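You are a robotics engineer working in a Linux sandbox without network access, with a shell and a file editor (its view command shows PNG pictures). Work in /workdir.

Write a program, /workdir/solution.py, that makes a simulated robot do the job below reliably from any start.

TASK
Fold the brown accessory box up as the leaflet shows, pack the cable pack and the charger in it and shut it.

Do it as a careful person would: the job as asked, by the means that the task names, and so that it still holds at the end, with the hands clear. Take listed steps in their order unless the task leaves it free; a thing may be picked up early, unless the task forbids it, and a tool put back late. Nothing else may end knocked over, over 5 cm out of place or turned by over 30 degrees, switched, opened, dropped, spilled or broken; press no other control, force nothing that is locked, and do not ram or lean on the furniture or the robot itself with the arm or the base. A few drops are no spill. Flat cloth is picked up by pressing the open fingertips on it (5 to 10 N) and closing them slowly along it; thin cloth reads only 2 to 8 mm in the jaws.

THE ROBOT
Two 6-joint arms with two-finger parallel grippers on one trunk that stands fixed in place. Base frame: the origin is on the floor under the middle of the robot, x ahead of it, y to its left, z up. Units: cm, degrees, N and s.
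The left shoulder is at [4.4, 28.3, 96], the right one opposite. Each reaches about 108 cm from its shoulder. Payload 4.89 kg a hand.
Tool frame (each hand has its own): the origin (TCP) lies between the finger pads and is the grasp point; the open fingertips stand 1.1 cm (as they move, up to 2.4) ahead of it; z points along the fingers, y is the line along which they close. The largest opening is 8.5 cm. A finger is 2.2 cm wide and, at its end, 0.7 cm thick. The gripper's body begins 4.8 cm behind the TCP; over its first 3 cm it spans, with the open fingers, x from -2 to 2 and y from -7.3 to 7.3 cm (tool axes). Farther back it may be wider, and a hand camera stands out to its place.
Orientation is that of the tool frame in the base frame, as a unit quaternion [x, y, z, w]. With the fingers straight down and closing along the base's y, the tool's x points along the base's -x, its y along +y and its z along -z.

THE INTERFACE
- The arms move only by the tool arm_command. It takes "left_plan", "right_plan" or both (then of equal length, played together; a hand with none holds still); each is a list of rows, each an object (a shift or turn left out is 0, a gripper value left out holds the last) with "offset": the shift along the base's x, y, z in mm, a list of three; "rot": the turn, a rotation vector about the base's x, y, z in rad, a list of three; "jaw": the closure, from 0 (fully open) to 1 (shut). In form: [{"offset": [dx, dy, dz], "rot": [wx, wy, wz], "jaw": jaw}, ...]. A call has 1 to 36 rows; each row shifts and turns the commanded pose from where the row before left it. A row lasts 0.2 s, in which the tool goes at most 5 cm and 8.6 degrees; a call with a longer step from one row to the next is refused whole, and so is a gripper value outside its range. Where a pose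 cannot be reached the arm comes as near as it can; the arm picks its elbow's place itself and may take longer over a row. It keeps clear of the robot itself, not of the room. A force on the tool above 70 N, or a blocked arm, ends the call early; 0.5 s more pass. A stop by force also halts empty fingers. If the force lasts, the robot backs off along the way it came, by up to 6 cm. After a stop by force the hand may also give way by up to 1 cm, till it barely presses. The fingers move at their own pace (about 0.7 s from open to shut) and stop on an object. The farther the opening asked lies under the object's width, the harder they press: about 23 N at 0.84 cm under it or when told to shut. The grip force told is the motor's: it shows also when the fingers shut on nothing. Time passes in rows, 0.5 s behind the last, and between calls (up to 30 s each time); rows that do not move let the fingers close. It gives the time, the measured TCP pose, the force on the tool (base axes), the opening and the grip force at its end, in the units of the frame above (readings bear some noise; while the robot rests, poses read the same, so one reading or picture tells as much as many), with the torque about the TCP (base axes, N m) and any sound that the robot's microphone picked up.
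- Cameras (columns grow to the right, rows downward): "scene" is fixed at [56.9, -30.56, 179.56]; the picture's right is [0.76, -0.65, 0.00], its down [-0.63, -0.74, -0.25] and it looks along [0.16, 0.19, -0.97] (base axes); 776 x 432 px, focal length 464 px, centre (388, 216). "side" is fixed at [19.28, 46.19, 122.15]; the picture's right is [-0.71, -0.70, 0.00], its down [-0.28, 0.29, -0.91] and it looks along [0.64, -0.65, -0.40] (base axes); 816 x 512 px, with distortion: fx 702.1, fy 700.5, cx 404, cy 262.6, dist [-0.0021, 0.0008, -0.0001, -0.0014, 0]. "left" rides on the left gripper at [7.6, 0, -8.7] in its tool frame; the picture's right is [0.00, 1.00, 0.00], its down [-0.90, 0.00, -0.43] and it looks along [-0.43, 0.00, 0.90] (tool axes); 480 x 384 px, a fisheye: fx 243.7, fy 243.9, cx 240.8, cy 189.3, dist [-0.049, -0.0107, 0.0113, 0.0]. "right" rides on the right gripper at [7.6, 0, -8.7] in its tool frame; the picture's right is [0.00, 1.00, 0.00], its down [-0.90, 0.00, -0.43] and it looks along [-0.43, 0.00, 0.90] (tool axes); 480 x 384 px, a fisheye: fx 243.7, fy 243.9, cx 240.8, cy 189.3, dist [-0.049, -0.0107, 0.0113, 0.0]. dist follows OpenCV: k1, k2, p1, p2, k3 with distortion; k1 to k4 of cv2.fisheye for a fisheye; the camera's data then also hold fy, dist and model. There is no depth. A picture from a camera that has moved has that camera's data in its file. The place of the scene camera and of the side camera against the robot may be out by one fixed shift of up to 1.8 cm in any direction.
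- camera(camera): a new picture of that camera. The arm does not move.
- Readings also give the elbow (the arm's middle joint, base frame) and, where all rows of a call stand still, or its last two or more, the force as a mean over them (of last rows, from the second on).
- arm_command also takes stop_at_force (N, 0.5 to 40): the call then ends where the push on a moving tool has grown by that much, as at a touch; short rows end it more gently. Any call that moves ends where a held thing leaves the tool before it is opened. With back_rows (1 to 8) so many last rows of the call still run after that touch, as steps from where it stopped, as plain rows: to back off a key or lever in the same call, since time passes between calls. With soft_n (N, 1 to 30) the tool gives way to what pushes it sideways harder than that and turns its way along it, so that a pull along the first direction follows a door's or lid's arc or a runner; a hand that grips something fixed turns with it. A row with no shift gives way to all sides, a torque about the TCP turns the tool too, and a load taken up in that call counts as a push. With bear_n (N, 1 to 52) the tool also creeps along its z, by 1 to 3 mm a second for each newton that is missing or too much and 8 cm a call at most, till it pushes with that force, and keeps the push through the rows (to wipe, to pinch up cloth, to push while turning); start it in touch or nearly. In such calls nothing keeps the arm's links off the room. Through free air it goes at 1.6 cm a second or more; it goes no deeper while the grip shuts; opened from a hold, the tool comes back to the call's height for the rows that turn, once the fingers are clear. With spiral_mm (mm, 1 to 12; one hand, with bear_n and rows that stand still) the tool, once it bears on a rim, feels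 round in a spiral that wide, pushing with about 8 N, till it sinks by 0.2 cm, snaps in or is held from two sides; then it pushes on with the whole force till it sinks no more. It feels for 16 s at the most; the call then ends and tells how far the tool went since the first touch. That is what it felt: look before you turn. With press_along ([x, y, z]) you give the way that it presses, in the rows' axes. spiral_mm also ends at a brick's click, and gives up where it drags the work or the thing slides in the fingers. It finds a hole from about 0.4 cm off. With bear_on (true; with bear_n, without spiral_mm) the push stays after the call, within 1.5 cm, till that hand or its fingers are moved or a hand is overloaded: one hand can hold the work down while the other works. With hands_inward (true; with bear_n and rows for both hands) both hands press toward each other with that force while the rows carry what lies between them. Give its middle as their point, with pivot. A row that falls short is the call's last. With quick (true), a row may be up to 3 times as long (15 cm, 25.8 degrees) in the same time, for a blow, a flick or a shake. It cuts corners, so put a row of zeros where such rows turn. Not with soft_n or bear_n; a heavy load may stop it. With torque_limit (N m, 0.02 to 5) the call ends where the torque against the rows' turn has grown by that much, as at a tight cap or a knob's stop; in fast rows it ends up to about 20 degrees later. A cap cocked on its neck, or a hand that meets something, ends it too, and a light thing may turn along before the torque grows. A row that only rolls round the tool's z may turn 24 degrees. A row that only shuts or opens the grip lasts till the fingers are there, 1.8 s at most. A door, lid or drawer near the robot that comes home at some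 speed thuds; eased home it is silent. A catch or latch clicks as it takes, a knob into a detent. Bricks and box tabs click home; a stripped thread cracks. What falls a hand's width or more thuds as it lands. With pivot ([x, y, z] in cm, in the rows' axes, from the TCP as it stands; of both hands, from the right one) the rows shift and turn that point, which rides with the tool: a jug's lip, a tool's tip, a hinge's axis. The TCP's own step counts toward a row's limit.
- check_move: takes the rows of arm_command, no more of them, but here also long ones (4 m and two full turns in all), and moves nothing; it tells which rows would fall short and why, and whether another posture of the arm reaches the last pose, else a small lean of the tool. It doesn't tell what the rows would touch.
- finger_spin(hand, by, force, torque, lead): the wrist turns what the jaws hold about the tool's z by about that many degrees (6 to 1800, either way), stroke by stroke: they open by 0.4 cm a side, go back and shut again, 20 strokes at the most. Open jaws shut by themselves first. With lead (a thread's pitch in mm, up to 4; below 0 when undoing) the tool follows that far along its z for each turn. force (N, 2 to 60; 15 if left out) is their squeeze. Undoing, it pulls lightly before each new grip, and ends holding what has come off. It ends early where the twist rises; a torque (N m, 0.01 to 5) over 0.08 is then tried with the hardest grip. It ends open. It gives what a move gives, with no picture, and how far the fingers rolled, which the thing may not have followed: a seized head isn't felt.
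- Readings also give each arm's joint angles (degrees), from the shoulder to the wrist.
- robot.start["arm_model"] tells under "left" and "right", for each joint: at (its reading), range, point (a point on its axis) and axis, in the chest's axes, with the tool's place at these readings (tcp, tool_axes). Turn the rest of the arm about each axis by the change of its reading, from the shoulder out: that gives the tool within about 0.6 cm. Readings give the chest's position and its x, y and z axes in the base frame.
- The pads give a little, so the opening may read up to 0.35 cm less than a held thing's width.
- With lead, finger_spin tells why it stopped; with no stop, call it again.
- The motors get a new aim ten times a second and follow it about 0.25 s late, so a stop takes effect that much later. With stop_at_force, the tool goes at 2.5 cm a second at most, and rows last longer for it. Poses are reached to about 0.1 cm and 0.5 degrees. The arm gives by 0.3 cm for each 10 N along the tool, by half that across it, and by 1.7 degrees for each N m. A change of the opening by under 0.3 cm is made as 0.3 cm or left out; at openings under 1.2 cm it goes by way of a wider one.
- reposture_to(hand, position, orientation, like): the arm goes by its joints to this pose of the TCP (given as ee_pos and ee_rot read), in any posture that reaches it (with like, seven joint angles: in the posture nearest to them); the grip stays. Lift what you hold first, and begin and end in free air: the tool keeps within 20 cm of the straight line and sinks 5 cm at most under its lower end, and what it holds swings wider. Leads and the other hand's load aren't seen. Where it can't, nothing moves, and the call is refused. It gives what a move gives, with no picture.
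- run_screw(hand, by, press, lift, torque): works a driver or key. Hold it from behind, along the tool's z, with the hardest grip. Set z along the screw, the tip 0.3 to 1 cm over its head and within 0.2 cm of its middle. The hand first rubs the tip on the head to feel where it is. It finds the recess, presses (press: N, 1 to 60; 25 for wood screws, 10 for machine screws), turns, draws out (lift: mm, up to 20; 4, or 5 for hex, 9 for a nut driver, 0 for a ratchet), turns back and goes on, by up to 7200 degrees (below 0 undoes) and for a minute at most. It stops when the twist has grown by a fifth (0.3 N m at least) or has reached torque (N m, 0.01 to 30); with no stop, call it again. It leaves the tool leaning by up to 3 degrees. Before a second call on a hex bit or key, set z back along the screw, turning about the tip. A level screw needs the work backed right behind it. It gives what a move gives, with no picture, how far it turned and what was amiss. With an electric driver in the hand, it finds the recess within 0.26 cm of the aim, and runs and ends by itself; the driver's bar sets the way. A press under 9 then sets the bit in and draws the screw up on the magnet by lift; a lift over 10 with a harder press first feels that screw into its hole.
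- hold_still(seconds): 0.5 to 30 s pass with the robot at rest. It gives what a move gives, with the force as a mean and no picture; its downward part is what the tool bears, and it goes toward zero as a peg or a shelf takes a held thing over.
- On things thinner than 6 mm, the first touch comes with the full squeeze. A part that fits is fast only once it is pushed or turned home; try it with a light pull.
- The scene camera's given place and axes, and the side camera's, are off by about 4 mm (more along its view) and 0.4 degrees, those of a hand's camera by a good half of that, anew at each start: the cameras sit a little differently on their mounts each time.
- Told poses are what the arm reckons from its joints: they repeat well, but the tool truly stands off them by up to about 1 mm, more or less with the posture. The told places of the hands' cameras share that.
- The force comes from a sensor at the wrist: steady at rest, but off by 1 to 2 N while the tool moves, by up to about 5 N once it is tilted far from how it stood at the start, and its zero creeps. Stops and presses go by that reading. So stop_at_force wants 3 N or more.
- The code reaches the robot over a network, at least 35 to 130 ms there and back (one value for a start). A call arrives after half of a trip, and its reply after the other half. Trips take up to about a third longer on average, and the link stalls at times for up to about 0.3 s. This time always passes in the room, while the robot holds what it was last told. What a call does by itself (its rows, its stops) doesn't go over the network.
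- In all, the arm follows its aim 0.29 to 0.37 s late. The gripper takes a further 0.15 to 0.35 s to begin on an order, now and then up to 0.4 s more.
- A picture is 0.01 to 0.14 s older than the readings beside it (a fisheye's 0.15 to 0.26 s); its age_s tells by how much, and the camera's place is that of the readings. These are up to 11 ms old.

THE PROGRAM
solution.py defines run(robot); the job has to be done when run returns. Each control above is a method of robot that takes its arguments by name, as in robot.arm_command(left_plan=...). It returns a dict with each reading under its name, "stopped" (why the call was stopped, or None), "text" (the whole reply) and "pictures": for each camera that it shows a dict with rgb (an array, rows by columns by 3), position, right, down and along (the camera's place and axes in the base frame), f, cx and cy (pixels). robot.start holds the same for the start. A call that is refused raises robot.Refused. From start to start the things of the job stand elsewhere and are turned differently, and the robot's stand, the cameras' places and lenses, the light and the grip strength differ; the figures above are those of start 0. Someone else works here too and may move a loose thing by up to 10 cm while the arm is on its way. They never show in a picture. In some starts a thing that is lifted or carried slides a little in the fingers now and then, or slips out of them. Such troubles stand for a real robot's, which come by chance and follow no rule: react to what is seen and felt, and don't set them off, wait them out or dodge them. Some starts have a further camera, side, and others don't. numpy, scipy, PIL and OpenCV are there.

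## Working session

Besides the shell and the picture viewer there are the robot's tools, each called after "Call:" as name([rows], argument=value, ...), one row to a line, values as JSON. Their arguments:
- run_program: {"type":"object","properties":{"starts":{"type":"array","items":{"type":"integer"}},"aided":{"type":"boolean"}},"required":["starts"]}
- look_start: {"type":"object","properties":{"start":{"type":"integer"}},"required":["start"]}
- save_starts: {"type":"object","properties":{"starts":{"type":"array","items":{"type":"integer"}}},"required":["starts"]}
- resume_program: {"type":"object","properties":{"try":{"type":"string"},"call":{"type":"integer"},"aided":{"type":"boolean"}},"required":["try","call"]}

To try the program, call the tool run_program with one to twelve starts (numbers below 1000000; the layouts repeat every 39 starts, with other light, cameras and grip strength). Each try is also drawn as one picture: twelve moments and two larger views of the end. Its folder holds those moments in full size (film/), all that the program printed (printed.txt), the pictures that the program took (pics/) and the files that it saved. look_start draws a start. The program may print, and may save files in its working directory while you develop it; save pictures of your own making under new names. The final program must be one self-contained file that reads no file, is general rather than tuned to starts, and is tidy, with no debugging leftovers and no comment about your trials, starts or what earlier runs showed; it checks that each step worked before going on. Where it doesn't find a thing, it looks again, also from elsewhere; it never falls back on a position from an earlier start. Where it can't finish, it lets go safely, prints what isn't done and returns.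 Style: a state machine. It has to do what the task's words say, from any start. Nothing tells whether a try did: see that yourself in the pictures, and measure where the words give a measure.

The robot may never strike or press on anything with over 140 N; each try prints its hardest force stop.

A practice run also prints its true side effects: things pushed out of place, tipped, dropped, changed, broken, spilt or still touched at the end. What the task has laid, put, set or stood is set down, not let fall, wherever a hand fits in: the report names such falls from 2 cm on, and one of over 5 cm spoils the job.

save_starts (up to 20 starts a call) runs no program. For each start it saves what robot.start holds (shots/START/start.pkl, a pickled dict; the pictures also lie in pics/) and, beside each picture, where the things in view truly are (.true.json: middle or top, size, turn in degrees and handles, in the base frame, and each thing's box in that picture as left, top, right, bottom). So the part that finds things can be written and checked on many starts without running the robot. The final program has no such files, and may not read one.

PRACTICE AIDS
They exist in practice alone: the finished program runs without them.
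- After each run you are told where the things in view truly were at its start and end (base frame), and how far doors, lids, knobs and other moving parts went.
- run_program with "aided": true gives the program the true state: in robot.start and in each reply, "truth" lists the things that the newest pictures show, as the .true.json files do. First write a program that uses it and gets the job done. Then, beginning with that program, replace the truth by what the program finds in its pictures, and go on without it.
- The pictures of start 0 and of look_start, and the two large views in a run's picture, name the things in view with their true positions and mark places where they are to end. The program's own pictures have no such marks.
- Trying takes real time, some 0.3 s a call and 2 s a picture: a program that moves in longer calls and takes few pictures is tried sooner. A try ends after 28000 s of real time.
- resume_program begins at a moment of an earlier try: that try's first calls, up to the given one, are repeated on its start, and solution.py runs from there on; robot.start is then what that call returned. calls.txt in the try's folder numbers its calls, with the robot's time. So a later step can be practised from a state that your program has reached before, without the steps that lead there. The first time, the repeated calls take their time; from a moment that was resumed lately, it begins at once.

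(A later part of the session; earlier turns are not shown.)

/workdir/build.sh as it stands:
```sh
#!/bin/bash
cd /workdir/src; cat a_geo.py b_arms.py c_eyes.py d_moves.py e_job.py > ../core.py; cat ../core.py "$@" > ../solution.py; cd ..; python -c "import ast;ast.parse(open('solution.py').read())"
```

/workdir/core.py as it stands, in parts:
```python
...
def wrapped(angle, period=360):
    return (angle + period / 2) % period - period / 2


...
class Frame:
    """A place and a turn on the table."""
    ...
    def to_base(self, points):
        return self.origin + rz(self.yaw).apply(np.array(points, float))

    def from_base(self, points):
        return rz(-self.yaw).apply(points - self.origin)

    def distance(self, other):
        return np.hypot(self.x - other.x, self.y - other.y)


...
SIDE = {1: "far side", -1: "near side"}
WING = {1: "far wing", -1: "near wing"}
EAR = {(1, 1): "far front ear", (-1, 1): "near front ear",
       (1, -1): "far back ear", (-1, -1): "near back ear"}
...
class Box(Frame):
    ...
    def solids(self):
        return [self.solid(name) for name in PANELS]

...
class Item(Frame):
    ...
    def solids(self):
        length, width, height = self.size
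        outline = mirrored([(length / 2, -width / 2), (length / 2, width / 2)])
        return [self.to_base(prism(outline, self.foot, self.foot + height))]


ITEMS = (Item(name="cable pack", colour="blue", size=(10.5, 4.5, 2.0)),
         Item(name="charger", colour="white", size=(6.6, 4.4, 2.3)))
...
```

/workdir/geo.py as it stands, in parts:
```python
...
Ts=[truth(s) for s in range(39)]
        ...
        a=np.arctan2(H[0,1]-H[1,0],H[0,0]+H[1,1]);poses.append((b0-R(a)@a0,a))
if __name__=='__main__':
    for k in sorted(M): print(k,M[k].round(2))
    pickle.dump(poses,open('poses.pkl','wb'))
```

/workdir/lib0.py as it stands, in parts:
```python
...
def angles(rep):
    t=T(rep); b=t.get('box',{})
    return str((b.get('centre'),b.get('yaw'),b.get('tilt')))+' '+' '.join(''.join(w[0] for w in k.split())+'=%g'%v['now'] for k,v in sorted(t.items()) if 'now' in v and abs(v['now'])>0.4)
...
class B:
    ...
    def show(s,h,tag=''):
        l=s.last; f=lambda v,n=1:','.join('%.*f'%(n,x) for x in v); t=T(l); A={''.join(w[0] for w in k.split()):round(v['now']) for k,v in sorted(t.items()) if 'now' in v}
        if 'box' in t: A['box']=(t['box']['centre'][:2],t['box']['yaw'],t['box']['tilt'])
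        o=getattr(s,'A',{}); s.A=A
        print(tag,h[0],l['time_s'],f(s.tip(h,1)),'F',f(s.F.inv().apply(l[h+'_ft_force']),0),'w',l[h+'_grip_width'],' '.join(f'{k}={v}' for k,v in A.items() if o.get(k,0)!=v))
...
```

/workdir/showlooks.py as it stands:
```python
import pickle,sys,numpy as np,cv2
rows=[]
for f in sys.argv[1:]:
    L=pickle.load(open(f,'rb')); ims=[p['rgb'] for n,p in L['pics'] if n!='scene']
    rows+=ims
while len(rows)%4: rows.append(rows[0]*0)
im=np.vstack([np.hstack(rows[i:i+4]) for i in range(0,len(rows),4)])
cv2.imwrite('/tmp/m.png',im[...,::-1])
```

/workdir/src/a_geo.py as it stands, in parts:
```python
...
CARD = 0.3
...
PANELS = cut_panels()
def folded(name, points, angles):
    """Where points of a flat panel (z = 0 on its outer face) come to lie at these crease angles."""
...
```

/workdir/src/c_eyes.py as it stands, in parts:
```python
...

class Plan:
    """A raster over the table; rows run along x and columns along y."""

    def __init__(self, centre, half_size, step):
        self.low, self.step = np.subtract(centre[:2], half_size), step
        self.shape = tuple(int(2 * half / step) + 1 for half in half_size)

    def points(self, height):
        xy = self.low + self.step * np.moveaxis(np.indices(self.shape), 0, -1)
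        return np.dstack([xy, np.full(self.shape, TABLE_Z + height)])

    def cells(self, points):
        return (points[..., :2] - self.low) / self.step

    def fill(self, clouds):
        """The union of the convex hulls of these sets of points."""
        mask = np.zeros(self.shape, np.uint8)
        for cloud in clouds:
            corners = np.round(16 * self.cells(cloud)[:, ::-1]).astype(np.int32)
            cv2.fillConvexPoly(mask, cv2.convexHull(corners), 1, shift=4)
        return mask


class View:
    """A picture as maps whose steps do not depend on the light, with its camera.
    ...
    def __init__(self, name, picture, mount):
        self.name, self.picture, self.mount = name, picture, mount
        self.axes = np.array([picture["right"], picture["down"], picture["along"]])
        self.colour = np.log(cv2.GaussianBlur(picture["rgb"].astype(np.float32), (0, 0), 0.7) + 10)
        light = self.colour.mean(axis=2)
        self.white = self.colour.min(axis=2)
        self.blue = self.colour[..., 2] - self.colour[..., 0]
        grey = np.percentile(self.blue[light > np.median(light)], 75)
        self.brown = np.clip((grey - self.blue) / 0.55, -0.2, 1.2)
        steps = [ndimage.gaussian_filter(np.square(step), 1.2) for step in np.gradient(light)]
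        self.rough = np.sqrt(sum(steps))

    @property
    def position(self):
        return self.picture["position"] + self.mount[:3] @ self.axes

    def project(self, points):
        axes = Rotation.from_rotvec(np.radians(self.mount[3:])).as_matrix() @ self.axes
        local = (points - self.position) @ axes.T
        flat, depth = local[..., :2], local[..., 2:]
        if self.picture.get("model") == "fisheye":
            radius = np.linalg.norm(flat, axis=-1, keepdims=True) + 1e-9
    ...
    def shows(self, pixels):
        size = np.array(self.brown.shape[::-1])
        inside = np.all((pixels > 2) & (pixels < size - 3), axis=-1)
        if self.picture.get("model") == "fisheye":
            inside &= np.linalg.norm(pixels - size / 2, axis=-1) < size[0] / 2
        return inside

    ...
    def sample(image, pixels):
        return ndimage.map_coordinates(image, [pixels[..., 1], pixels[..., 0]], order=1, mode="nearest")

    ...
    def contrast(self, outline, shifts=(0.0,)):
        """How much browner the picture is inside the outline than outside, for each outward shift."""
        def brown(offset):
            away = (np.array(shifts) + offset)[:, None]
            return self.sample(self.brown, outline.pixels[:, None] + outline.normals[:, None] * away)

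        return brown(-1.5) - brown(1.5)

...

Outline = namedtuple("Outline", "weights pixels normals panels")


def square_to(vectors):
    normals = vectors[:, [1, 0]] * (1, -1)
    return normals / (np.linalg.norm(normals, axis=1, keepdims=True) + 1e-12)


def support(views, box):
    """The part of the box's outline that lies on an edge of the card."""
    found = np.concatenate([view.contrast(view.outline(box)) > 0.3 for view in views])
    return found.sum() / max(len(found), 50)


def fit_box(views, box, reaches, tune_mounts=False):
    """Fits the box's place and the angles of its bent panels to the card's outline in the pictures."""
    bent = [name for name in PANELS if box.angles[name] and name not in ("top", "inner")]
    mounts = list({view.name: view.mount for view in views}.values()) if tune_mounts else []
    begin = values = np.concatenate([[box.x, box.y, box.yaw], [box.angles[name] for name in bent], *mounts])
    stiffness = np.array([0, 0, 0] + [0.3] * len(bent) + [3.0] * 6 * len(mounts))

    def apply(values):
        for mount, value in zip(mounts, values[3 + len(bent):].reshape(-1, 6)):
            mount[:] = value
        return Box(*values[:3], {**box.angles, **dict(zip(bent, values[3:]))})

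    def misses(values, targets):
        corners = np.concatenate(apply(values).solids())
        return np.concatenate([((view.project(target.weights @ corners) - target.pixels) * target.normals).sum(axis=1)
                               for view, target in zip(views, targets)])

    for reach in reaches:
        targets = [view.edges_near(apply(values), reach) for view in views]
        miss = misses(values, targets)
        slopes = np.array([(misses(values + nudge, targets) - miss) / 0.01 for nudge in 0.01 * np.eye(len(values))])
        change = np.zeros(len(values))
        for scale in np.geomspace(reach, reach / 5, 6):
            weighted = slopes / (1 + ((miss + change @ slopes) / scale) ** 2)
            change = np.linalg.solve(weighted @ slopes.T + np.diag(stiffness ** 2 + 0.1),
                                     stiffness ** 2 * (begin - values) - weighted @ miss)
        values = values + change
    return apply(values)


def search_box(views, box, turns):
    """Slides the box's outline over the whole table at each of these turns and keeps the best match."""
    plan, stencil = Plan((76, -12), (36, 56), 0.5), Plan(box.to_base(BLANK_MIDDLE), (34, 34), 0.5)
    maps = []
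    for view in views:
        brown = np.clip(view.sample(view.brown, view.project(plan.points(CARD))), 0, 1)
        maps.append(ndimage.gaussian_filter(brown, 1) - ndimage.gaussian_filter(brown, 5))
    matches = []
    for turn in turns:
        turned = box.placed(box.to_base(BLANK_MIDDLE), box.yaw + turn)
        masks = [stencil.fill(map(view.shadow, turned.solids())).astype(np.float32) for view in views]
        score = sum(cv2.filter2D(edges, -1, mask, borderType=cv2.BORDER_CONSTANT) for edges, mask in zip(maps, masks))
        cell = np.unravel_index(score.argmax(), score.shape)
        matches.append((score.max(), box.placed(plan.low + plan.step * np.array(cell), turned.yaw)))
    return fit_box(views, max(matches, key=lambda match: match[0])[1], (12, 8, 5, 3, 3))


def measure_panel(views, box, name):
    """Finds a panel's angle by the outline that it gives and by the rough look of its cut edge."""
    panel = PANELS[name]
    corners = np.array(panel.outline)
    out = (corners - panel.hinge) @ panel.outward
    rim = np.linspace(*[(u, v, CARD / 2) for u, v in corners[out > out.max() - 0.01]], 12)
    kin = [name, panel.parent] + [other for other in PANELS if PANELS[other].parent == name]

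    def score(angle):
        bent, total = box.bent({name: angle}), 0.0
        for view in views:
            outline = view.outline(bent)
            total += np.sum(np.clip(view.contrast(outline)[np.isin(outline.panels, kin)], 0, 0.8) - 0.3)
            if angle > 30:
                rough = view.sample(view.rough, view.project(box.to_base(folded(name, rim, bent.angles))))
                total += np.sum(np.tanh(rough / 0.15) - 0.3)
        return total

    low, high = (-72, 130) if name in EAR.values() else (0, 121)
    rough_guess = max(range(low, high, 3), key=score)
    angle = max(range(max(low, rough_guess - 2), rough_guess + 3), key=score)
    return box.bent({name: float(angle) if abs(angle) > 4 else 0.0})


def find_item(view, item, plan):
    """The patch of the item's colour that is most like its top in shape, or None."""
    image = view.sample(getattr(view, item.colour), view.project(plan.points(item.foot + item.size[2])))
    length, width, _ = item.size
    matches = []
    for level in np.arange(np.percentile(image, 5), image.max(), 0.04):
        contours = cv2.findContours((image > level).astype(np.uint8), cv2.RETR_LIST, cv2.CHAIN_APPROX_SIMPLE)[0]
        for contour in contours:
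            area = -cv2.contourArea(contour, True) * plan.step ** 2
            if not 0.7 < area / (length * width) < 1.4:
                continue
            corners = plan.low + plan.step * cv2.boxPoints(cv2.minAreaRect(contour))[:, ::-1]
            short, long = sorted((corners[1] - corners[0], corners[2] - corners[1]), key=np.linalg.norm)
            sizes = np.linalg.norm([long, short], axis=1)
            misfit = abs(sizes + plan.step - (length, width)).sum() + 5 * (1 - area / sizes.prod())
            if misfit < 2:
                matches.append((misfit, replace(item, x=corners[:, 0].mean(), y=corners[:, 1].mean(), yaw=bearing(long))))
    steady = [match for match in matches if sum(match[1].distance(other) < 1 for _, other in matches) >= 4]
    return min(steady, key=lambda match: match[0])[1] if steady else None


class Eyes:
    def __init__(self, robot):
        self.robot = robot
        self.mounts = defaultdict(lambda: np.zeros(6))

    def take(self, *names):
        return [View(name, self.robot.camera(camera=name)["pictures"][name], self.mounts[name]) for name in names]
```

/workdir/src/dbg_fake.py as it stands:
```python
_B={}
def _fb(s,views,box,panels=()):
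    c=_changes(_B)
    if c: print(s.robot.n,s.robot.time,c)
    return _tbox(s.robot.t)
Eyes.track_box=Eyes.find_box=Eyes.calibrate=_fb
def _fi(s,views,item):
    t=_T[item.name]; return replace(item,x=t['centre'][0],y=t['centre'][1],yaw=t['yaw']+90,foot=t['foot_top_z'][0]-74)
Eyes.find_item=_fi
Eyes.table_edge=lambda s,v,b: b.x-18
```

View /tmp/m.png

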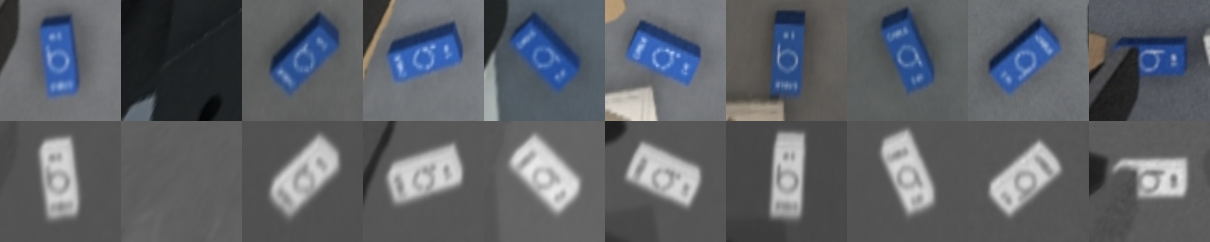

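```bash
cd /workdir && python - <<'EOF'
p='/workdir/src/c_eyes.py'; s=open(p).read()
a=s.index("def find_item("); b=s.index("class Eyes")
s=s[:a]+'''def match_item(view, item, contour):
    """The item placed on a patch that is seen at the level of its top, and how badly it fits there."""
    middle, sizes, yaw = cv2.minAreaRect(contour)
    unfilled = 1 - cv2.contourArea(contour) / np.prod(sizes)
    frame = Frame(*middle, yaw + 90 * (sizes[0] < sizes[1]))
    eye, top = frame.from_base(view.position), np.array(item.size[:2])
    flanks = np.maximum(abs(eye[:2]) - top / 2, 0) * item.size[2] / eye[2] * (item.colour != "white")
    x, y, _ = frame.to_base([*(-np.sign(eye[:2]) * flanks / 2), 0])
    misfit = abs(sorted(sizes, reverse=True) - top - flanks).sum() + 5 * unfilled
    return misfit, replace(item, x=x, y=y, yaw=frame.yaw)


def spot_items(view, item, plan):
    """The patches of the item's colour and shape that stand out over a range of levels, best first."""
    image = view.sample(getattr(view, item.colour), view.project(plan.points(item.foot + item.size[2])))
    matches = []
    for level in np.arange(np.percentile(image, 5), image.max(), 0.04):
        for contour in cv2.findContours((image > level).astype(np.uint8), cv2.RETR_LIST, cv2.CHAIN_APPROX_SIMPLE)[0]:
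            if 0.7 < -cv2.contourArea(contour, True) * plan.step ** 2 / np.prod(item.size[:2]) < 1.6:
                matches.append(match_item(view, item, (plan.low + plan.step * contour[:, 0, ::-1]).astype(np.float32)))
    good = [found for misfit, found in sorted(matches, key=lambda match: match[0]) if misfit < 2]
    return [found for found in good if sum(found.distance(other) < 1 for other in good) >= 4]


'''+s[b:]
open(p,'w').write(s)
EOF
./build.sh dbg_truth.py dbg_fake.py
cat > p1.py <<'EOF'
import pickle,sys,time
from core import *
from geo import Ts
o=''
for s in range(39):
    st=pickle.load(open(f'shots/{s}/start.pkl','rb')); t=time.time()
    V=[View(n,st['pictures'][n],np.zeros(6)) for n in('left','right','scene')]
    o+=f'{s}:'
    for it in ITEMS:
        T=Ts[s][it.name]; o+=' |'
        for v in V:
            F=spot_items(v,it,Plan((76,0),(32,55),0.15)); D=[np.hypot(f.x-T['centre'][0],f.y-T['centre'][1]) for f in F]
            o+=' -' if not F else f" {D[0]:.1f}"+'!'*int(max(D)>3)
    o+='\n' if s%3==2 else '    '
print(o)
EOF
python p1.py
cat > p3.py <<'EOF'
# offline check of tracking: calibrate, then for each look start from a disturbed truth
import pickle,sys,time,glob
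from core import *
M=defaultdict(lambda:np.zeros(6))
def load(f):
    L=pickle.load(open(f,'rb')); return [View(n,p,M[n]) for n,p in L['pics'] if n!='scene'],(Box(*L['box'][:3],{k:(v if abs(v)>2 else 0.) for k,v in L['box'][3].items()}) if L['box'] else None),L
def d(b,t): return f'({b.x-t.x:.2f},{b.y-t.y:.2f},{wrapped(b.yaw-t.yaw):.1f})'
sh=lambda n:''.join(w[0] for w in n.split()) if ' ' in n else n
if __name__=='__main__':
    F=sum([sorted(glob.glob(r+'/look*.pkl')) for r in sys.argv[1:]],[])
    V=[]
    for f in F[:3]: v,t,_=load(f); V+=v
    b=search_box(V[:2],Box(75,-10),range(0,360,4)); print('survey',d(b,t),support(V[:2],b))
    b=fit_box(V,b,(8,5,3,3,2),True); print('cal',d(b,t),support(V,b),{k:v.round(2) for k,v in M.items()},[d(fit_box([v],b,(3,3)),b) for v in V])
    for f in F[3:]:
        v,t,L=load(f)
        if len(v)<2: continue
        t0=time.time(); b=replace(t,x=t.x+.4,y=t.y-.4,yaw=t.yaw+1)
        b=fit_box(v,b,(10,6,3)); o=f"{f[5:8]}/{f[-7:-4]} z{v[0].position[2]-74:.0f},{v[1].position[2]-74:.0f} {d(b,t)} {support(v,b):.2f}"
        if min(x.position[2] for x in v)>100:
            names=[*SIDE.values(),*EAR.values(),'front',*WING.values(),'flap'] if t.angles['back']<30 else ['lid']
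            for n in names: b=measure_panel(v,b,n)
            b=fit_box(v,b,(4,2)); o+=f' -> {d(b,t)} {support(v,b):.2f} '+' '.join(f'{sh(n)}{t.angles[n]:.0f}{b.angles[n]-t.angles[n]:+.0f}' for n in names if abs(b.angles[n]-t.angles[n])>1.5)
        print(o,f'{time.time()-t0:.1f}s')
EOF
python p3.py runs/036_start13 runs/038_start13
```

```text
0: | 0.4 1.0 1.6 | 0.1 0.6 1.5    1: | 0.8 0.1 1.3 | 0.6 0.4 1.2    2: | - 0.4 0.6 | 0.5 0.4 0.5
3: | 0.4 - 0.8! | 0.4 0.9 0.5    4: | 0.1 - 1.1 | 0.5 0.5 1.2    5: | 0.5 0.3 0.6 | 0.0 - 1.1
6: | 0.4 0.8 1.3 | 0.6 0.4 0.9    7: | 0.4 0.8 0.1 | 0.5 0.7 0.2    8: | 0.3 0.1 1.1 | 0.2 0.4 0.7
9: | 0.3 1.0 0.7 | 0.6 0.7 0.4    10: | 0.2 0.4 0.5 | 0.2 0.1! 0.4    11: | - 1.6 1.1 | 1.4 0.9 1.2
12: | 0.4 0.4 0.0 | 0.4 0.2 0.5    13: | 0.5 - 0.6 | 0.3 - 0.7    14: | 0.1 0.9 1.2 | 0.1 0.8 1.1
15: | 0.6 - 1.2 | 1.0 0.8 1.3    16: | 0.1 1.0 1.3 | - 0.3 0.9    17: | 0.3 1.0 1.0 | 0.3 0.7! 1.1
18: | 0.2 1.1 1.2 | 0.6 0.6 1.1    19: | 0.1 - 0.7 | 0.3 - 0.9    20: | 0.3 0.2 1.5 | 0.5 0.2 1.8
21: | 0.3 - 1.4 | 0.5 - 0.9    22: | 0.1 1.5 1.3 | 0.4 0.6 1.2    23: | 0.3 0.3 0.9 | 0.1 0.2 1.1
24: | 0.3 0.5 0.7 | 0.5 0.5 0.6    25: | 0.5 1.2 1.6 | 0.2 0.7 1.6    26: | 0.1 - 0.7 | 0.5 0.6 0.9
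27: | 0.8 - 0.7 | 0.8 0.7 1.1    28: | 0.3 0.2 1.4 | 0.3 0.1 1.5    29: | 0.6 - 1.0 | 0.0 0.6 1.1
30: | 0.0 0.3 0.8 | 0.5 0.7 0.9    31: | 0.9 0.5 0.5 | 0.4 0.1 0.5!    32: | 0.1 0.5 - | 0.4 0.1 1.0
33: | 0.1 0.4 0.9 | 0.3 0.6 0.7    34: | - - 1.3 | - - 1.7    35: | 0.1 - 1.2 | 0.3 1.0 0.8
36: | 0.5 1.1 1.2 | 0.2 0.3 0.9    37: | 0.1 0.4 0.6 | 0.4 0.2 0.2    38: | - 0.9 0.4 | 0.2 0.9 0.6

survey (-0.14,-0.41,0.2) 0.9519774011299436
cal (-0.04,0.02,0.1) 0.9333017975402081 {'left': array([ 0.46,  0.08,  0.18, -0.15,  0.1 ,  0.26]), 'right': array([ 0.29, -0.12,  0.19,  0.07, -0.12, -0.33])} ['(0.01,0.01,-0.0)', '(-0.02,-0.03,-0.0)', '(0.01,-0.01,-0.0)', '(0.03,0.02,-0.1)', '(-0.02,-0.03,0.0)', '(0.00,0.05,0.1)']
036/042 z32,32 (-0.02,0.04,0.1) 0.95 -> (-0.02,0.03,0.1) 0.95  7.1s
036/048 z7,21 (-0.01,0.06,0.1) 0.38 0.1s
036/059 z32,32 (-0.01,0.03,0.1) 0.96 -> (-0.01,0.02,0.1) 0.96  9.3s
036/070 z32,32 (-0.01,0.05,0.1) 0.96 -> (-0.02,0.04,0.1) 0.96  7.6s
036/076 z7,21 (0.02,0.08,0.1) 0.39 0.1s
036/087 z32,32 (-0.03,0.04,0.1) 0.92 -> (-0.03,0.04,0.1) 0.92  5.6s
036/091 z32,32 (-0.03,0.05,0.1) 0.91 -> (-0.03,0.04,0.1) 0.92  5.8s
036/097 z7,21 (-0.02,0.15,0.1) 0.37 0.1s
036/113 z32,32 (0.01,0.01,0.2) 0.96 -> (0.01,0.01,0.2) 0.96  5.7s
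036/119 z21,7 (0.07,-0.05,0.1) 0.35 0.1s
036/135 z32,32 (0.00,0.05,0.1) 0.97 -> (0.00,0.05,0.1) 0.97 ffe86+2 nfe84+7 8.1s
036/141 z21,7 (-0.01,0.05,-0.1) 0.52 0.1s
036/155 z32,32 (0.01,0.02,-0.1) 0.97 -> (0.01,0.02,-0.1) 0.97 ffe86+5 nfe84+8 6.4s
036/161 z21,7 (0.02,-0.03,-0.2) 0.24 0.1s
036/172 z22,7 (0.00,0.02,0.1) 0.26 0.1s
036/202 z32,32 (-0.00,0.05,-0.1) 0.98 -> (-0.00,0.04,-0.1) 0.98 ffe90-6 nfe90+8 nbe86-4 8.4s
036/206 z32,32 (0.02,0.06,0.0) 0.99 -> (0.02,0.06,0.1) 0.99 ns90+2 ffe90-6 nfe90-7 fbe86-3 nbe86-6 5.7s
036/212 z6,21 (-0.02,0.01,0.1) 0.71 0.1s
036/223 z32,32 (-0.01,0.02,0.0) 0.99 -> (-0.01,0.02,0.0) 0.99 ffe90-7 nfe90-7 nbe86-6 7.5s
036/229 z6,21 (-0.05,0.00,0.1) 0.70 0.1s
036/240 z32,32 (0.01,0.02,-0.0) 0.99 -> (0.02,0.01,0.0) 0.99 ffe90-7 nfe90-7 fbe86-2 nbe86-4 8.2s
036/246 z6,21 (-0.02,0.02,0.1) 0.71 0.1s
036/257 z32,32 (-0.01,-0.01,0.0) 0.99 -> (-0.01,-0.01,0.0) 0.99 ffe90-7 nfe90-7 nbe86-5 8.2s
036/263 z6,21 (0.04,0.01,-0.0) 0.79 0.1s
036/274 z32,32 (-0.02,0.01,0.0) 0.99 -> (-0.01,0.01,0.0) 0.99 ffe90-7 nfe90-7 fbe86-2 nbe86-5 7.4s
036/280 z6,21 (0.02,0.02,0.1) 0.77 0.1s
036/291 z32,31 (-0.01,-0.01,0.1) 0.98 -> (-0.01,-0.01,0.1) 0.99 ffe90-7 nfe90-7 nbe86-4 8.4s
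036/297 z6,21 (0.00,0.03,0.1) 0.77 0.1s
036/308 z32,31 (-0.01,0.00,0.1) 0.98 -> (-0.01,-0.00,0.1) 0.98 ffe90-7 nfe90-7 nbe86-4 7.4s
036/314 z6,20 (-0.00,0.01,0.1) 0.78 0.1s
036/325 z32,31 (-0.00,0.00,0.1) 0.98 -> (0.00,-0.00,0.0) 0.98 ffe90-7 nfe90-7 nbe86-4 7.1s
038/003 z32,32 (-0.01,0.01,0.0) 0.95 -> (-0.01,0.01,0.0) 0.99 ffe90-7 nfe0+83 nbe86-6 8.6s
038/007 z32,32 (-0.00,-0.00,0.0) 0.98 -> (-0.00,-0.00,0.0) 0.99 ffe90-7 nfe90-7 nbe86-6 7.4s
038/013 z6,21 (-0.00,0.00,0.1) 0.77 0.1s
038/024 z32,32 (-0.02,0.01,-0.1) 0.99 -> (-0.01,0.01,-0.1) 0.99 ffe90-7 nfe90-7 nbe86-6 6.8s
038/030 z6,21 (-0.04,-0.04,0.0) 0.23 0.1s
038/040 z32,32 (-0.01,0.04,0.1) 0.99 -> (-0.01,0.05,0.0) 0.99 ffe90-6 nfe90-7 fbe86-3 nbe86-6 nw99+2 flap58-2 5.5s
038/044 z32,32 (-0.01,0.05,-0.1) 0.98 -> (-0.02,0.03,-0.1) 0.98 ffe90-6 nfe90-5 nbe86-2 nw99+4 5.4s
038/062 z32,32 (0.00,0.05,-0.1) 0.98 -> (-0.01,0.03,-0.0) 0.99 ffe90-6 nfe90+9 nbe86+24 nw99+3 5.5s
038/080 z32,32 (0.00,0.03,-0.1) 0.98 -> (-0.01,0.01,-0.0) 0.98 ffe90-7 nfe90+9 nbe86+25 nw99+2 5.5s
038/086 z9,15 (0.05,-0.15,-0.1) 0.66 0.1s
038/094 z9,27 (-0.02,-0.19,-0.0) 0.44 0.1s
038/100 z8,18 (-0.05,-0.16,0.1) 0.49 0.2s
038/111 z32,32 (-0.02,-0.04,-0.0) 0.95 -> (-0.19,-0.01,-0.1) 0.93 lid95-6 1.1s
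038/115 z25,25 (-0.04,-0.07,0.3) 0.88 0.2s
```

```bash
cd /workdir && cat > p4.py <<'EOF'
from p3 import *
M['left'][:]=[ 0.46,  0.08,  0.18, -0.15,  0.1 ,  0.26]; M['right'][:]=[ 0.29, -0.12,  0.19,  0.07, -0.12, -0.33]
v,t,L=load('runs/036_start13/look155.pkl'); T=[]
for w in v:
    pl=Plan(t.origin,(12,11),.05); q=w.project(pl.points(5.3)); T.append(np.dstack([w.sample(w.picture['rgb'][...,i],q) for i in range(3)]))
cv2.imwrite('/tmp/m.png',np.clip(np.hstack(T)*1.6,0,255).astype(np.uint8)[...,::-1])
for n,u in (('far side',15.47),('near side',-15.47)):
  for w in v:
    rim=np.linspace((u,-7.5,.15),(u,7.5,.15),301); p=w.sample(w.colour.mean(2),w.project(t.to_base(folded(n,rim,t.angles)))); p-=ndimage.gaussian_filter1d(p,12)
    P=np.arange(.5,1.5,.01); A=[abs((p*np.exp(2j*np.pi*rim[:,1]/k)).mean()) for k in P]; print(P[np.argmax(A)],max(A))
EOF
python p4.py
```

```text
0.7700000000000002 0.02216110161152897
0.7700000000000002 0.0248370970547228
0.7600000000000002 0.042765222879041595
0.7700000000000002 0.03406733787415028
```

View /tmp/m.png

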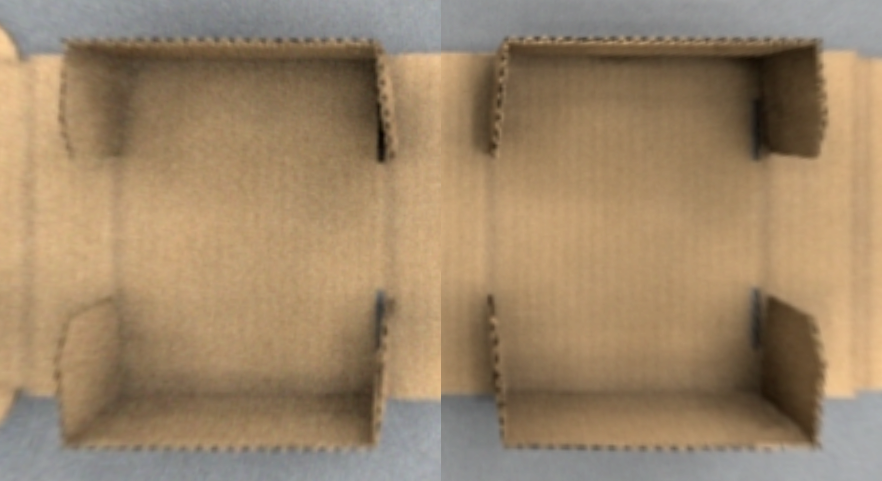

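```bash
cd /workdir && python - <<'EOF'
p='/workdir/src/c_eyes.py'; s=open(p).read()
a=s.index("        self.colour = np.log("); b=s.index("    @property\n    def position")
s=s[:a]+'''        colour = np.log(cv2.GaussianBlur(picture["rgb"].astype(np.float32), (0, 0), 0.7) + 10)
        self.light, self.white = colour.mean(axis=2), colour.min(axis=2)
        self.blue = colour[..., 2] - colour[..., 0]
        self.brown = -self.blue / CARD_TINT

'''+s[b:]
s=s.replace("class Plan:",'''CARD_TINT = 0.55
FLUTE_PITCH = 0.77
Outline = namedtuple("Outline", "weights pixels normals panels")


class Plan:''').replace('''Outline = namedtuple("Outline", "weights pixels normals panels")


def square_to''','def square_to')
s=s.replace('''        brown = np.clip(view.sample(view.brown, view.project(plan.points(CARD))), 0, 1)
''','''        pixels = view.project(plan.points(CARD))
        brown = view.sample(view.brown, pixels)
        brown = np.clip(brown - np.percentile(brown[view.shows(pixels)], 35), 0, 1)
''')
a=s.index("def measure_panel("); b=s.index("def match_item")
s=s[:a]+'''def fluting(views, box, name):
    """How plainly the card's flutes show along those cut edges of a panel that face upward."""
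    corners = np.array([(u, v, CARD / 2) for u, v in PANELS[name].outline])
    corners = box.to_base(folded(name, corners, box.angles))
    total = 0.0
    for begin, end in zip(corners, np.roll(corners, -1, axis=0)):
        length = np.linalg.norm(end - begin)
        along, outward = (end - begin) / length, begin - corners.mean(axis=0)
        outward -= (outward @ along) * along
        if outward[2] > 0.6 * np.linalg.norm(outward):
            points = begin + np.arange(0, length, FLUTE_PITCH / 4)[:, None] * along
            for view in views:
                light = view.sample(view.light, view.project(points))
                steps = light[2:] - light[:-2]
                total += np.tanh(-steps[2:] * steps[:-2] / 0.01).sum()
    return total


def measure_panel(views, box, name):
    """Finds a panel's angle by the outline that it gives and by the flutes in its cut edge."""
    kin = [name, PANELS[name].parent] + [other for other in PANELS if PANELS[other].parent == name]

    def score(angle):
        bent = box.bent({name: angle})
        total = fluting(views, bent, name)
        for view in views:
            outline = view.outline(bent)
            total += np.sum(np.clip(view.contrast(outline)[np.isin(outline.panels, kin)], 0, 0.8) - 0.3)
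        return total

    low, high = (-72, 130) if name in EAR.values() else (0, 121)
    guess = max(range(low, high, 3), key=score)
    angle = max(range(max(low, guess - 2), guess + 3), key=score)
    return box.bent({name: float(angle) if abs(angle) > 4 else 0.0})


'''+s[b:]
open(p,'w').write(s)
EOF
./build.sh dbg_truth.py dbg_fake.py; sed -i 's/if len(v)<2: continue/if len(v)<2 or f[5:8]=="036" and int(f[-7:-4])>212: continue/' p3.py; python p3.py runs/036_start13 runs/038_start13
```

```text
survey (-0.14,-0.41,0.2) 0.9519774011299436
cal (-0.04,0.02,0.1) 0.9333017975402081 {'left': array([ 0.46,  0.08,  0.18, -0.15,  0.1 ,  0.26]), 'right': array([ 0.29, -0.12,  0.19,  0.07, -0.12, -0.33])} ['(0.01,0.01,-0.0)', '(-0.02,-0.03,-0.0)', '(0.01,-0.01,-0.0)', '(0.03,0.02,-0.1)', '(-0.02,-0.03,0.0)', '(0.00,0.05,0.1)']
036/042 z32,32 (-0.02,0.04,0.1) 0.95 -> (-0.02,0.03,0.1) 0.79 front0+80 7.8s
036/048 z7,21 (-0.00,0.06,0.1) 0.55 0.0s
036/059 z32,32 (-0.01,0.03,0.1) 0.96 -> (-0.01,0.02,0.1) 0.96  7.2s
036/070 z32,32 (-0.01,0.05,0.1) 0.96 -> (-0.02,0.04,0.1) 0.96  6.2s
036/076 z7,21 (0.02,0.07,0.2) 0.56 0.1s
036/087 z32,32 (-0.03,0.04,0.1) 0.92 -> (-0.03,0.04,0.1) 0.92  8.2s
036/091 z32,32 (-0.03,0.05,0.1) 0.91 -> (-0.03,0.04,0.1) 0.92  8.6s
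036/097 z7,21 (-0.01,0.10,0.1) 0.47 0.1s
036/113 z32,32 (0.01,0.01,0.2) 0.96 -> (0.01,0.01,0.2) 0.96  8.7s
036/119 z21,7 (0.01,-0.05,-0.0) 0.48 0.1s
036/135 z32,32 (0.00,0.05,0.1) 0.97 -> (0.00,0.05,0.1) 0.97  8.3s
036/141 z21,7 (-0.01,0.01,-0.0) 0.61 0.1s
036/155 z32,32 (0.01,0.02,-0.1) 0.97 -> (0.01,0.02,-0.1) 0.97 nbe86-2 7.6s
036/161 z21,7 (-0.01,-0.06,-0.3) 0.34 0.1s
036/172 z22,7 (-0.02,-0.04,0.0) 0.35 0.1s
036/202 z32,32 (-0.00,0.05,-0.1) 0.98 -> (0.01,0.05,-0.1) 0.96 ffe90-6 nfe90-7 nbe86-3 7.9s
036/206 z32,32 (0.02,0.06,0.0) 0.99 -> (0.02,0.06,0.0) 0.99 ffe90-7 nfe90-7 fbe86-3 nbe86-3 9.5s
036/212 z6,21 (-0.02,0.01,0.1) 0.71 0.2s
038/003 z32,32 (-0.01,0.01,0.0) 0.95 -> (-0.00,0.01,-0.0) 0.98 ffe90-10 nfe0+82 fbe86-2 nbe86-2 8.3s
038/007 z32,32 (0.00,-0.00,0.0) 0.98 -> (-0.00,-0.00,0.0) 0.97 ffe90-12 nfe90-12 nbe86-3 8.0s
038/013 z6,21 (-0.00,0.00,0.1) 0.77 0.1s
038/024 z32,32 (-0.01,0.01,-0.1) 0.99 -> (-0.01,0.01,-0.1) 0.98 ffe90-7 nfe90-12 fbe86-2 nbe86-2 6.3s
038/030 z6,21 (-0.01,-0.03,0.0) 0.30 0.1s
038/040 z32,32 (-0.01,0.04,0.0) 0.99 -> (-0.01,0.04,0.1) 0.99 ffe90-7 nfe90-7 fbe86-3 nbe86-2 flap58-2 5.8s
038/044 z32,32 (-0.01,0.05,-0.1) 0.98 -> (-0.01,0.04,-0.1) 0.98 ffe90-6 nfe90-6 fbe86-2 nbe86-2 nw99+2 flap58-2 8.2s
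038/062 z32,32 (0.01,0.05,-0.1) 0.98 -> (0.00,0.04,-0.1) 0.97 ffe90-6 nfe90-7 fbe86-2 nw99+2 7.8s
038/080 z32,32 (0.00,0.03,-0.1) 0.98 -> (0.01,0.02,-0.1) 0.98 ffe90-6 nfe90-6 fbe86-2 5.4s
038/086 z9,15 (0.05,-0.15,-0.2) 0.66 0.1s
038/094 z9,27 (-0.02,-0.19,-0.1) 0.44 0.1s
038/100 z8,18 (-0.05,-0.16,0.1) 0.48 0.1s
038/111 z32,32 (-0.02,-0.04,-0.0) 0.96 -> (-0.13,-0.00,-0.1) 0.87 lid95-9 0.6s
038/115 z25,25 (-0.04,-0.07,0.3) 0.88 0.1s
```

```bash
cd /workdir && python - <<'EOF'
p='/workdir/src/c_eyes.py'; s=open(p).read()
a=s.index("    kin = [name"); b=s.index("    low, high = (-72")
s=s[:a]+'''    def score(angle):
        bent = box.bent({name: angle})
        return fluting(views, bent, name) + evidence(views, bent)

'''+s[b:]
a=s.index("def support("); b=s.index("def fit_box")
s=s[:a]+'''def contrasts(views, box):
    return np.concatenate([view.contrast(view.outline(box)) for view in views])


def support(views, box):
    """The part of the box's outline that lies on an edge of the card."""
    found = contrasts(views, box) > 0.3
    return found.sum() / max(len(found), 100)


def evidence(views, box):
    """What speaks for this outline, less what speaks against it."""
    return np.sum(np.clip(contrasts(views, box), 0, 0.8) - 0.3)


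'''+s[b:]
s=s.replace("def match_item(",'''def find_table_edge(views, box):
    """The x of the table's front edge: the one long line before the blank on which all pictures agree."""
    plan = Plan((60, -15), (20, 45), 0.25)
    points, votes = plan.points(0), []
    for view in views:
        pixels = view.project(points)
        shown = view.shows(pixels)
        steps = [ndimage.gaussian_filter(view.sample(image, pixels), (1, 8), order=(1, 0)) for image in (view.light, view.blue)]
        line = np.ma.median(np.ma.array(np.hypot(*steps), mask=~shown), axis=1).filled(0)
        line = ndimage.maximum_filter1d(line, 5 if view.name in HANDS else 17)
        votes.append(np.where(shown.mean(axis=1) > 0.4, np.log(np.clip(line, 0.002, 0.03) / 0.006), 0))
    x = points[:, 0, 0]
    nearest = np.concatenate(box.solids())[:, 0].min()
    return x[np.argmax(ndimage.gaussian_filter1d(sum(votes), 2) - 100 * (x > nearest + 1))]


def match_item(''')
open(p,'w').write(s)
EOF
./build.sh dbg_truth.py dbg_fake.py
cat > p5.py <<'EOF'
import pickle,sys,time
from core import *
from geo import Ts
P=pickle.load(open('poses.pkl','rb')); T=[];E={}
for s in range(39):
    st=pickle.load(open(f'shots/{s}/start.pkl','rb'))
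    V=[View(n,st['pictures'][n],np.zeros(6)) for n in('left','right','scene')]
    e=E[s]=find_table_edge(V,Box(*P[s][0],np.degrees(P[s][1]))); L=Ts[s].get('leaflet')
    print(s,e,L and (round(L['centre'][0]-e,1),L['yaw']),end=' | ')
    v=V[2]; pl=Plan((75,-15),(40,60),.6); q=v.project(pl.points(0)); im=np.dstack([v.sample(v.picture['rgb'][...,i],q) for i in range(3)]).copy()
    r=int((e-35)/.6); im[r,:25]=im[r,-25:]=(255,0,0); cv2.putText(im,str(s),(2,130),0,.45,(255,0,0),1);T.append(im)
T.append(T[0]*0); pickle.dump(E,open('edges.pkl','wb'))
cv2.imwrite('/tmp/m.png',np.vstack([np.hstack(T[i:i+8]) for i in range(0,40,8)])[...,::-1])
EOF
python p5.py
```

```text
0 53.25 None | 1 48.25 None | 2 58.0 None | 3 63.25 None | 4 58.25 None | 5 40.5 None | 6 43.0 (np.float64(55.4), -86.0) | 7 51.75 None | 8 63.0 None | 9 58.25 None | 10 45.5 None | 11 53.25 None | 12 58.25 None | 13 53.5 None | 14 54.75 None | 15 57.5 None | 16 63.0 None | 17 48.5 None | 18 50.25 None | 19 48.25 None | 20 53.25 None | 21 53.5 None | 22 53.5 None | 23 46.0 None | 24 51.25 None | 25 55.0 None | 26 58.25 None | 27 63.25 None | 28 53.25 None | 29 58.25 None | 30 54.25 None | 31 50.75 None | 32 46.0 None | 33 52.5 None | 34 63.0 None | 35 50.75 None | 36 54.25 None | 37 50.75 None | 38 53.5 None | 
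```

View /tmp/m.png

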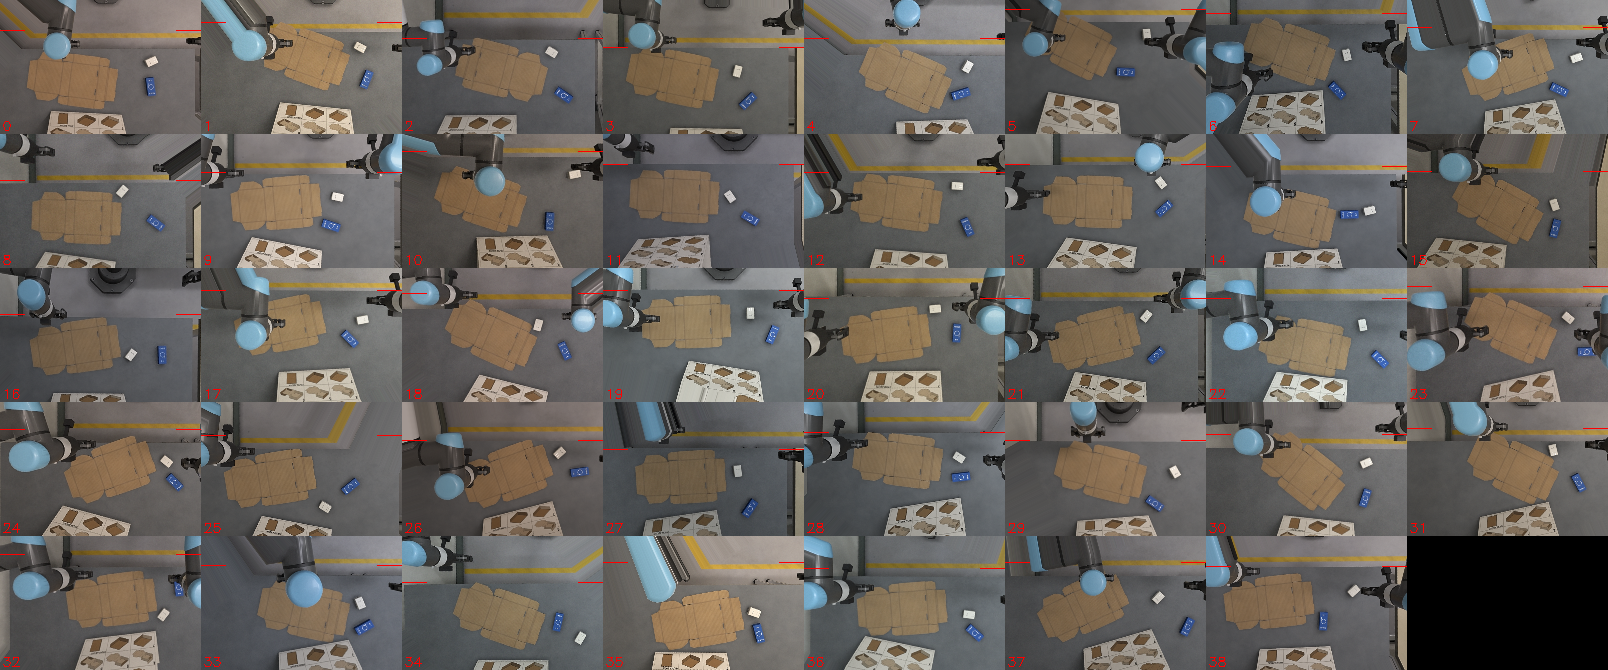

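```bash
cd /workdir && python - <<'EOF'
p='/workdir/src/c_eyes.py'; s=open(p).read()
a=s.index("def find_table_edge("); b=s.index("def match_item(")
s=s[:a]+'''def line_strength(view, plan, ignored):
    """How strong a long line along y the picture shows at each x of the plan."""
    pixels = view.project(plan.points(0))
    unseen = ignored | ~view.shows(pixels)
    steps = [ndimage.gaussian_filter(view.sample(image, pixels), (1.5, 10), order=(1, 0))
             for image in (view.light, view.blue)]
    strength = np.ma.median(np.ma.array(np.hypot(*steps), mask=unseen), axis=1)
    return np.ma.masked_where(unseen.mean(axis=1) > 0.75, strength)


def find_table_edge(views, box):
    """The x of the table's front edge: the last long line before the blank that all pictures show."""
    plan = Plan((60, -10), (21, 52), 0.25)
    blank = ndimage.binary_dilation(plan.fill(box.solids()), iterations=6)
    strength = np.ma.log(np.ma.array([line_strength(view, plan, blank) for view in views]) + 1e-4).mean(axis=0).filled(-9)
    x, nearest = plan.points(0)[:, 0, 0], np.concatenate(box.solids())[:, 0].min()
    lines = (strength == ndimage.maximum_filter1d(strength, 5)) & (strength > np.log(0.007)) & (x < nearest + 1)
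    global DBG; DBG=[(float(a),int(1000*np.exp(b))) for a,b,c in zip(x,strength,strength == ndimage.maximum_filter1d(strength, 5)) if c and b>np.log(.004) and a<nearest+1]
    return x[lines].max() if lines.any() else nearest


'''+s[b:]
open(p,'w').write(s)
EOF
./build.sh dbg_truth.py dbg_fake.py
cat > p5.py <<'EOF'
import pickle,sys,time,core
from core import *
P=pickle.load(open('poses.pkl','rb')); E={}
for s in range(39):
    st=pickle.load(open(f'shots/{s}/start.pkl','rb'))
    V=[View(n,st['pictures'][n],np.zeros(6)) for n in('left','right')]
    b=Box(*P[s][0],np.degrees(P[s][1])); e=E[s]=find_table_edge(V,b)
    print(s,round(e,1),f'n{np.concatenate(b.solids())[:,0].min():.0f}',' '.join(f'{a}:{c}' for a,c in core.DBG[-2:]),end=' | ')
pickle.dump(E,open('edges.pkl','wb'))
EOF
python p5.py
```

```text
0 63.5 n65 62.5:25 63.5:78 | 1 47.4 n47  | 2 57.2 n57 54.0:10 57.25:21 | 3 63.5 n63 56.75:16 63.5:54 | 4 59.0 n61 58.0:11 59.0:11 | 5 39.5 n40  | 6 44.8 n44 42.75:166 44.75:25 | 7 53.8 n55 51.5:67 53.75:59 | 8 63.2 n68 60.75:7 63.25:64 | 9 58.2 n59 52.75:16 58.25:47 | 10 48.8 n54 46.5:72 48.75:39 | 11 53.5 n57 49.75:7 53.5:48 | 12 58.5 n59 57.5:55 58.5:82 | 13 53.5 n60 49.25:9 53.5:45 | 14 58.2 n65 56.75:57 58.25:36 | 15 54.5 n57 51.25:44 54.5:13 | 16 63.2 n64 60.75:39 63.25:44 | 17 48.5 n51 47.0:6 48.5:38 | 18 52.2 n53 50.75:59 52.25:38 | 19 48.2 n52 48.25:58 | 20 53.5 n59 52.5:43 53.5:42 | 21 53.5 n57 49.5:9 53.5:40 | 22 53.8 n62 51.0:15 53.75:62 | 23 41.0 n50 41.0:15 42.5:4 | 24 54.8 n54 52.75:50 54.75:12 | 25 63.5 n63 60.25:15 63.5:39 | 26 58.5 n58 57.25:51 58.5:52 | 27 63.2 n65 59.5:10 63.25:52 | 28 53.5 n53 51.5:48 53.5:40 | 29 58.5 n58 55.75:11 58.5:42 | 30 54.0 n53 50.75:24 54.0:64 | 31 52.0 n53 50.5:73 52.0:52 | 32 53.8 n56 49.5:23 53.75:35 | 33 58.5 n61 54.5:16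 58.5:56 | 34 63.2 n62 61.75:17 63.25:45 | 35 63.2 n66 59.0:13 63.25:39 | 36 58.5 n61 56.0:77 58.5:28 | 37 54.8 n55 52.75:60 54.75:16 | 38 53.5 n57 51.5:54 53.5:68 | 
```

```bash
cd /workdir && cat > p4.py <<'EOF'
from p3 import *
M['left'][:]=[ 0.46,  0.08,  0.18, -0.15,  0.1 ,  0.26]; M['right'][:]=[ 0.29, -0.12,  0.19,  0.07, -0.12, -0.33]
for f in('111','115'):
    v,t,L=load(f'runs/038_start13/look{f}.pkl')
    for w in v: print(f,w.name,[round(evidence([w],t.bent({'lid':a}))) for a in range(70,99,2)])
EOF
python p4.py; python showlooks.py runs/038_start13/look{115,080}.pkl; sed -n 36,42p runs/036_start13/log.txt | cut -c1-150; grep drag runs/036_start13/log.txt | cut -c1-150
```

```text
111 left [45, 48, 52, 56, 61, 64, 67, 71, 75, 77, 70, 66, 66, 66, 66]
111 right [-18, -15, -12, -6, -1, 6, 25, 82, 80, 66, 62, 57, 57, 58, 58]
115 left [23, 26, 29, 33, 37, 42, 48, 58, 63, 55, 52, 56, 56, 56, 56]
115 right [-2, -2, -1, 0, 1, 3, 5, 10, 41, 41, 57, 49, 49, 49, 49]
55 82.3 fold_side/crease/let_back  lF-0,-2,34 R(-15.3,-4.1,10.7) F0,-0,-0 w1.9 ns=93 nfe=-38 nbe=-38 
56 87.6 fold_sides/look/overlook  L(1.2,11.4,21.0) F-0,-0,0 w8.5 R(2.7,-10.5,20.9) F-0,0,-0 w8.5  
60 90.2 fold_sides/travel  L(-9.2,41.2,21.0) F0,-0,-0 w8.5 rF-0,1,-0  
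61 93.5 fold_sides/drag/travel  lF-0,-0,-0 R(-10.0,-0.0,10.0) F1,-0,0 w4.0  
62 94.6 fold_sides/drag/lower  lF0,-1,0 R(-10.0,0.0,6.4) F0,0,0 w4.0  
63 97.2 fold_sides/drag/lower  lF0,-1,-0 R(-10.0,0.0,2.1) F0,0,0 w4.0  
64 99.1 fold_sides/drag/grip  lF0,-0,0 R(-10.0,0.0,2.1) F-0,0,0 w0.3 ns=90 box=(75.8,-18.0,177.0,0) 
61 93.5 fold_sides/drag/travel  lF-0,-0,-0 R(-10.0,-0.0,10.0) F1,-0,0 w4.0  
62 94.6 fold_sides/drag/lower  lF0,-1,0 R(-10.0,0.0,6.4) F0,0,0 w4.0  
63 97.2 fold_sides/drag/lower  lF0,-1,-0 R(-10.0,0.0,2.1) F0,0,0 w4.0  
64 99.1 fold_sides/drag/grip  lF0,-0,0 R(-10.0,0.0,2.1) F-0,0,0 w0.3 ns=90 box=(75.8,-18.0,177.0,0) 
65 104.0 fold_sides/drag  lF0,-1,0 R(-18.0,10.7,2.2) F-0,-0,-0 w0.3 box=(68.2,-6.5,180.0,0) 
66 106.0 fold_sides/drag/grip  lF0,-1,0 R(-18.0,10.7,2.2) F0,-0,-0 w3.5  
```

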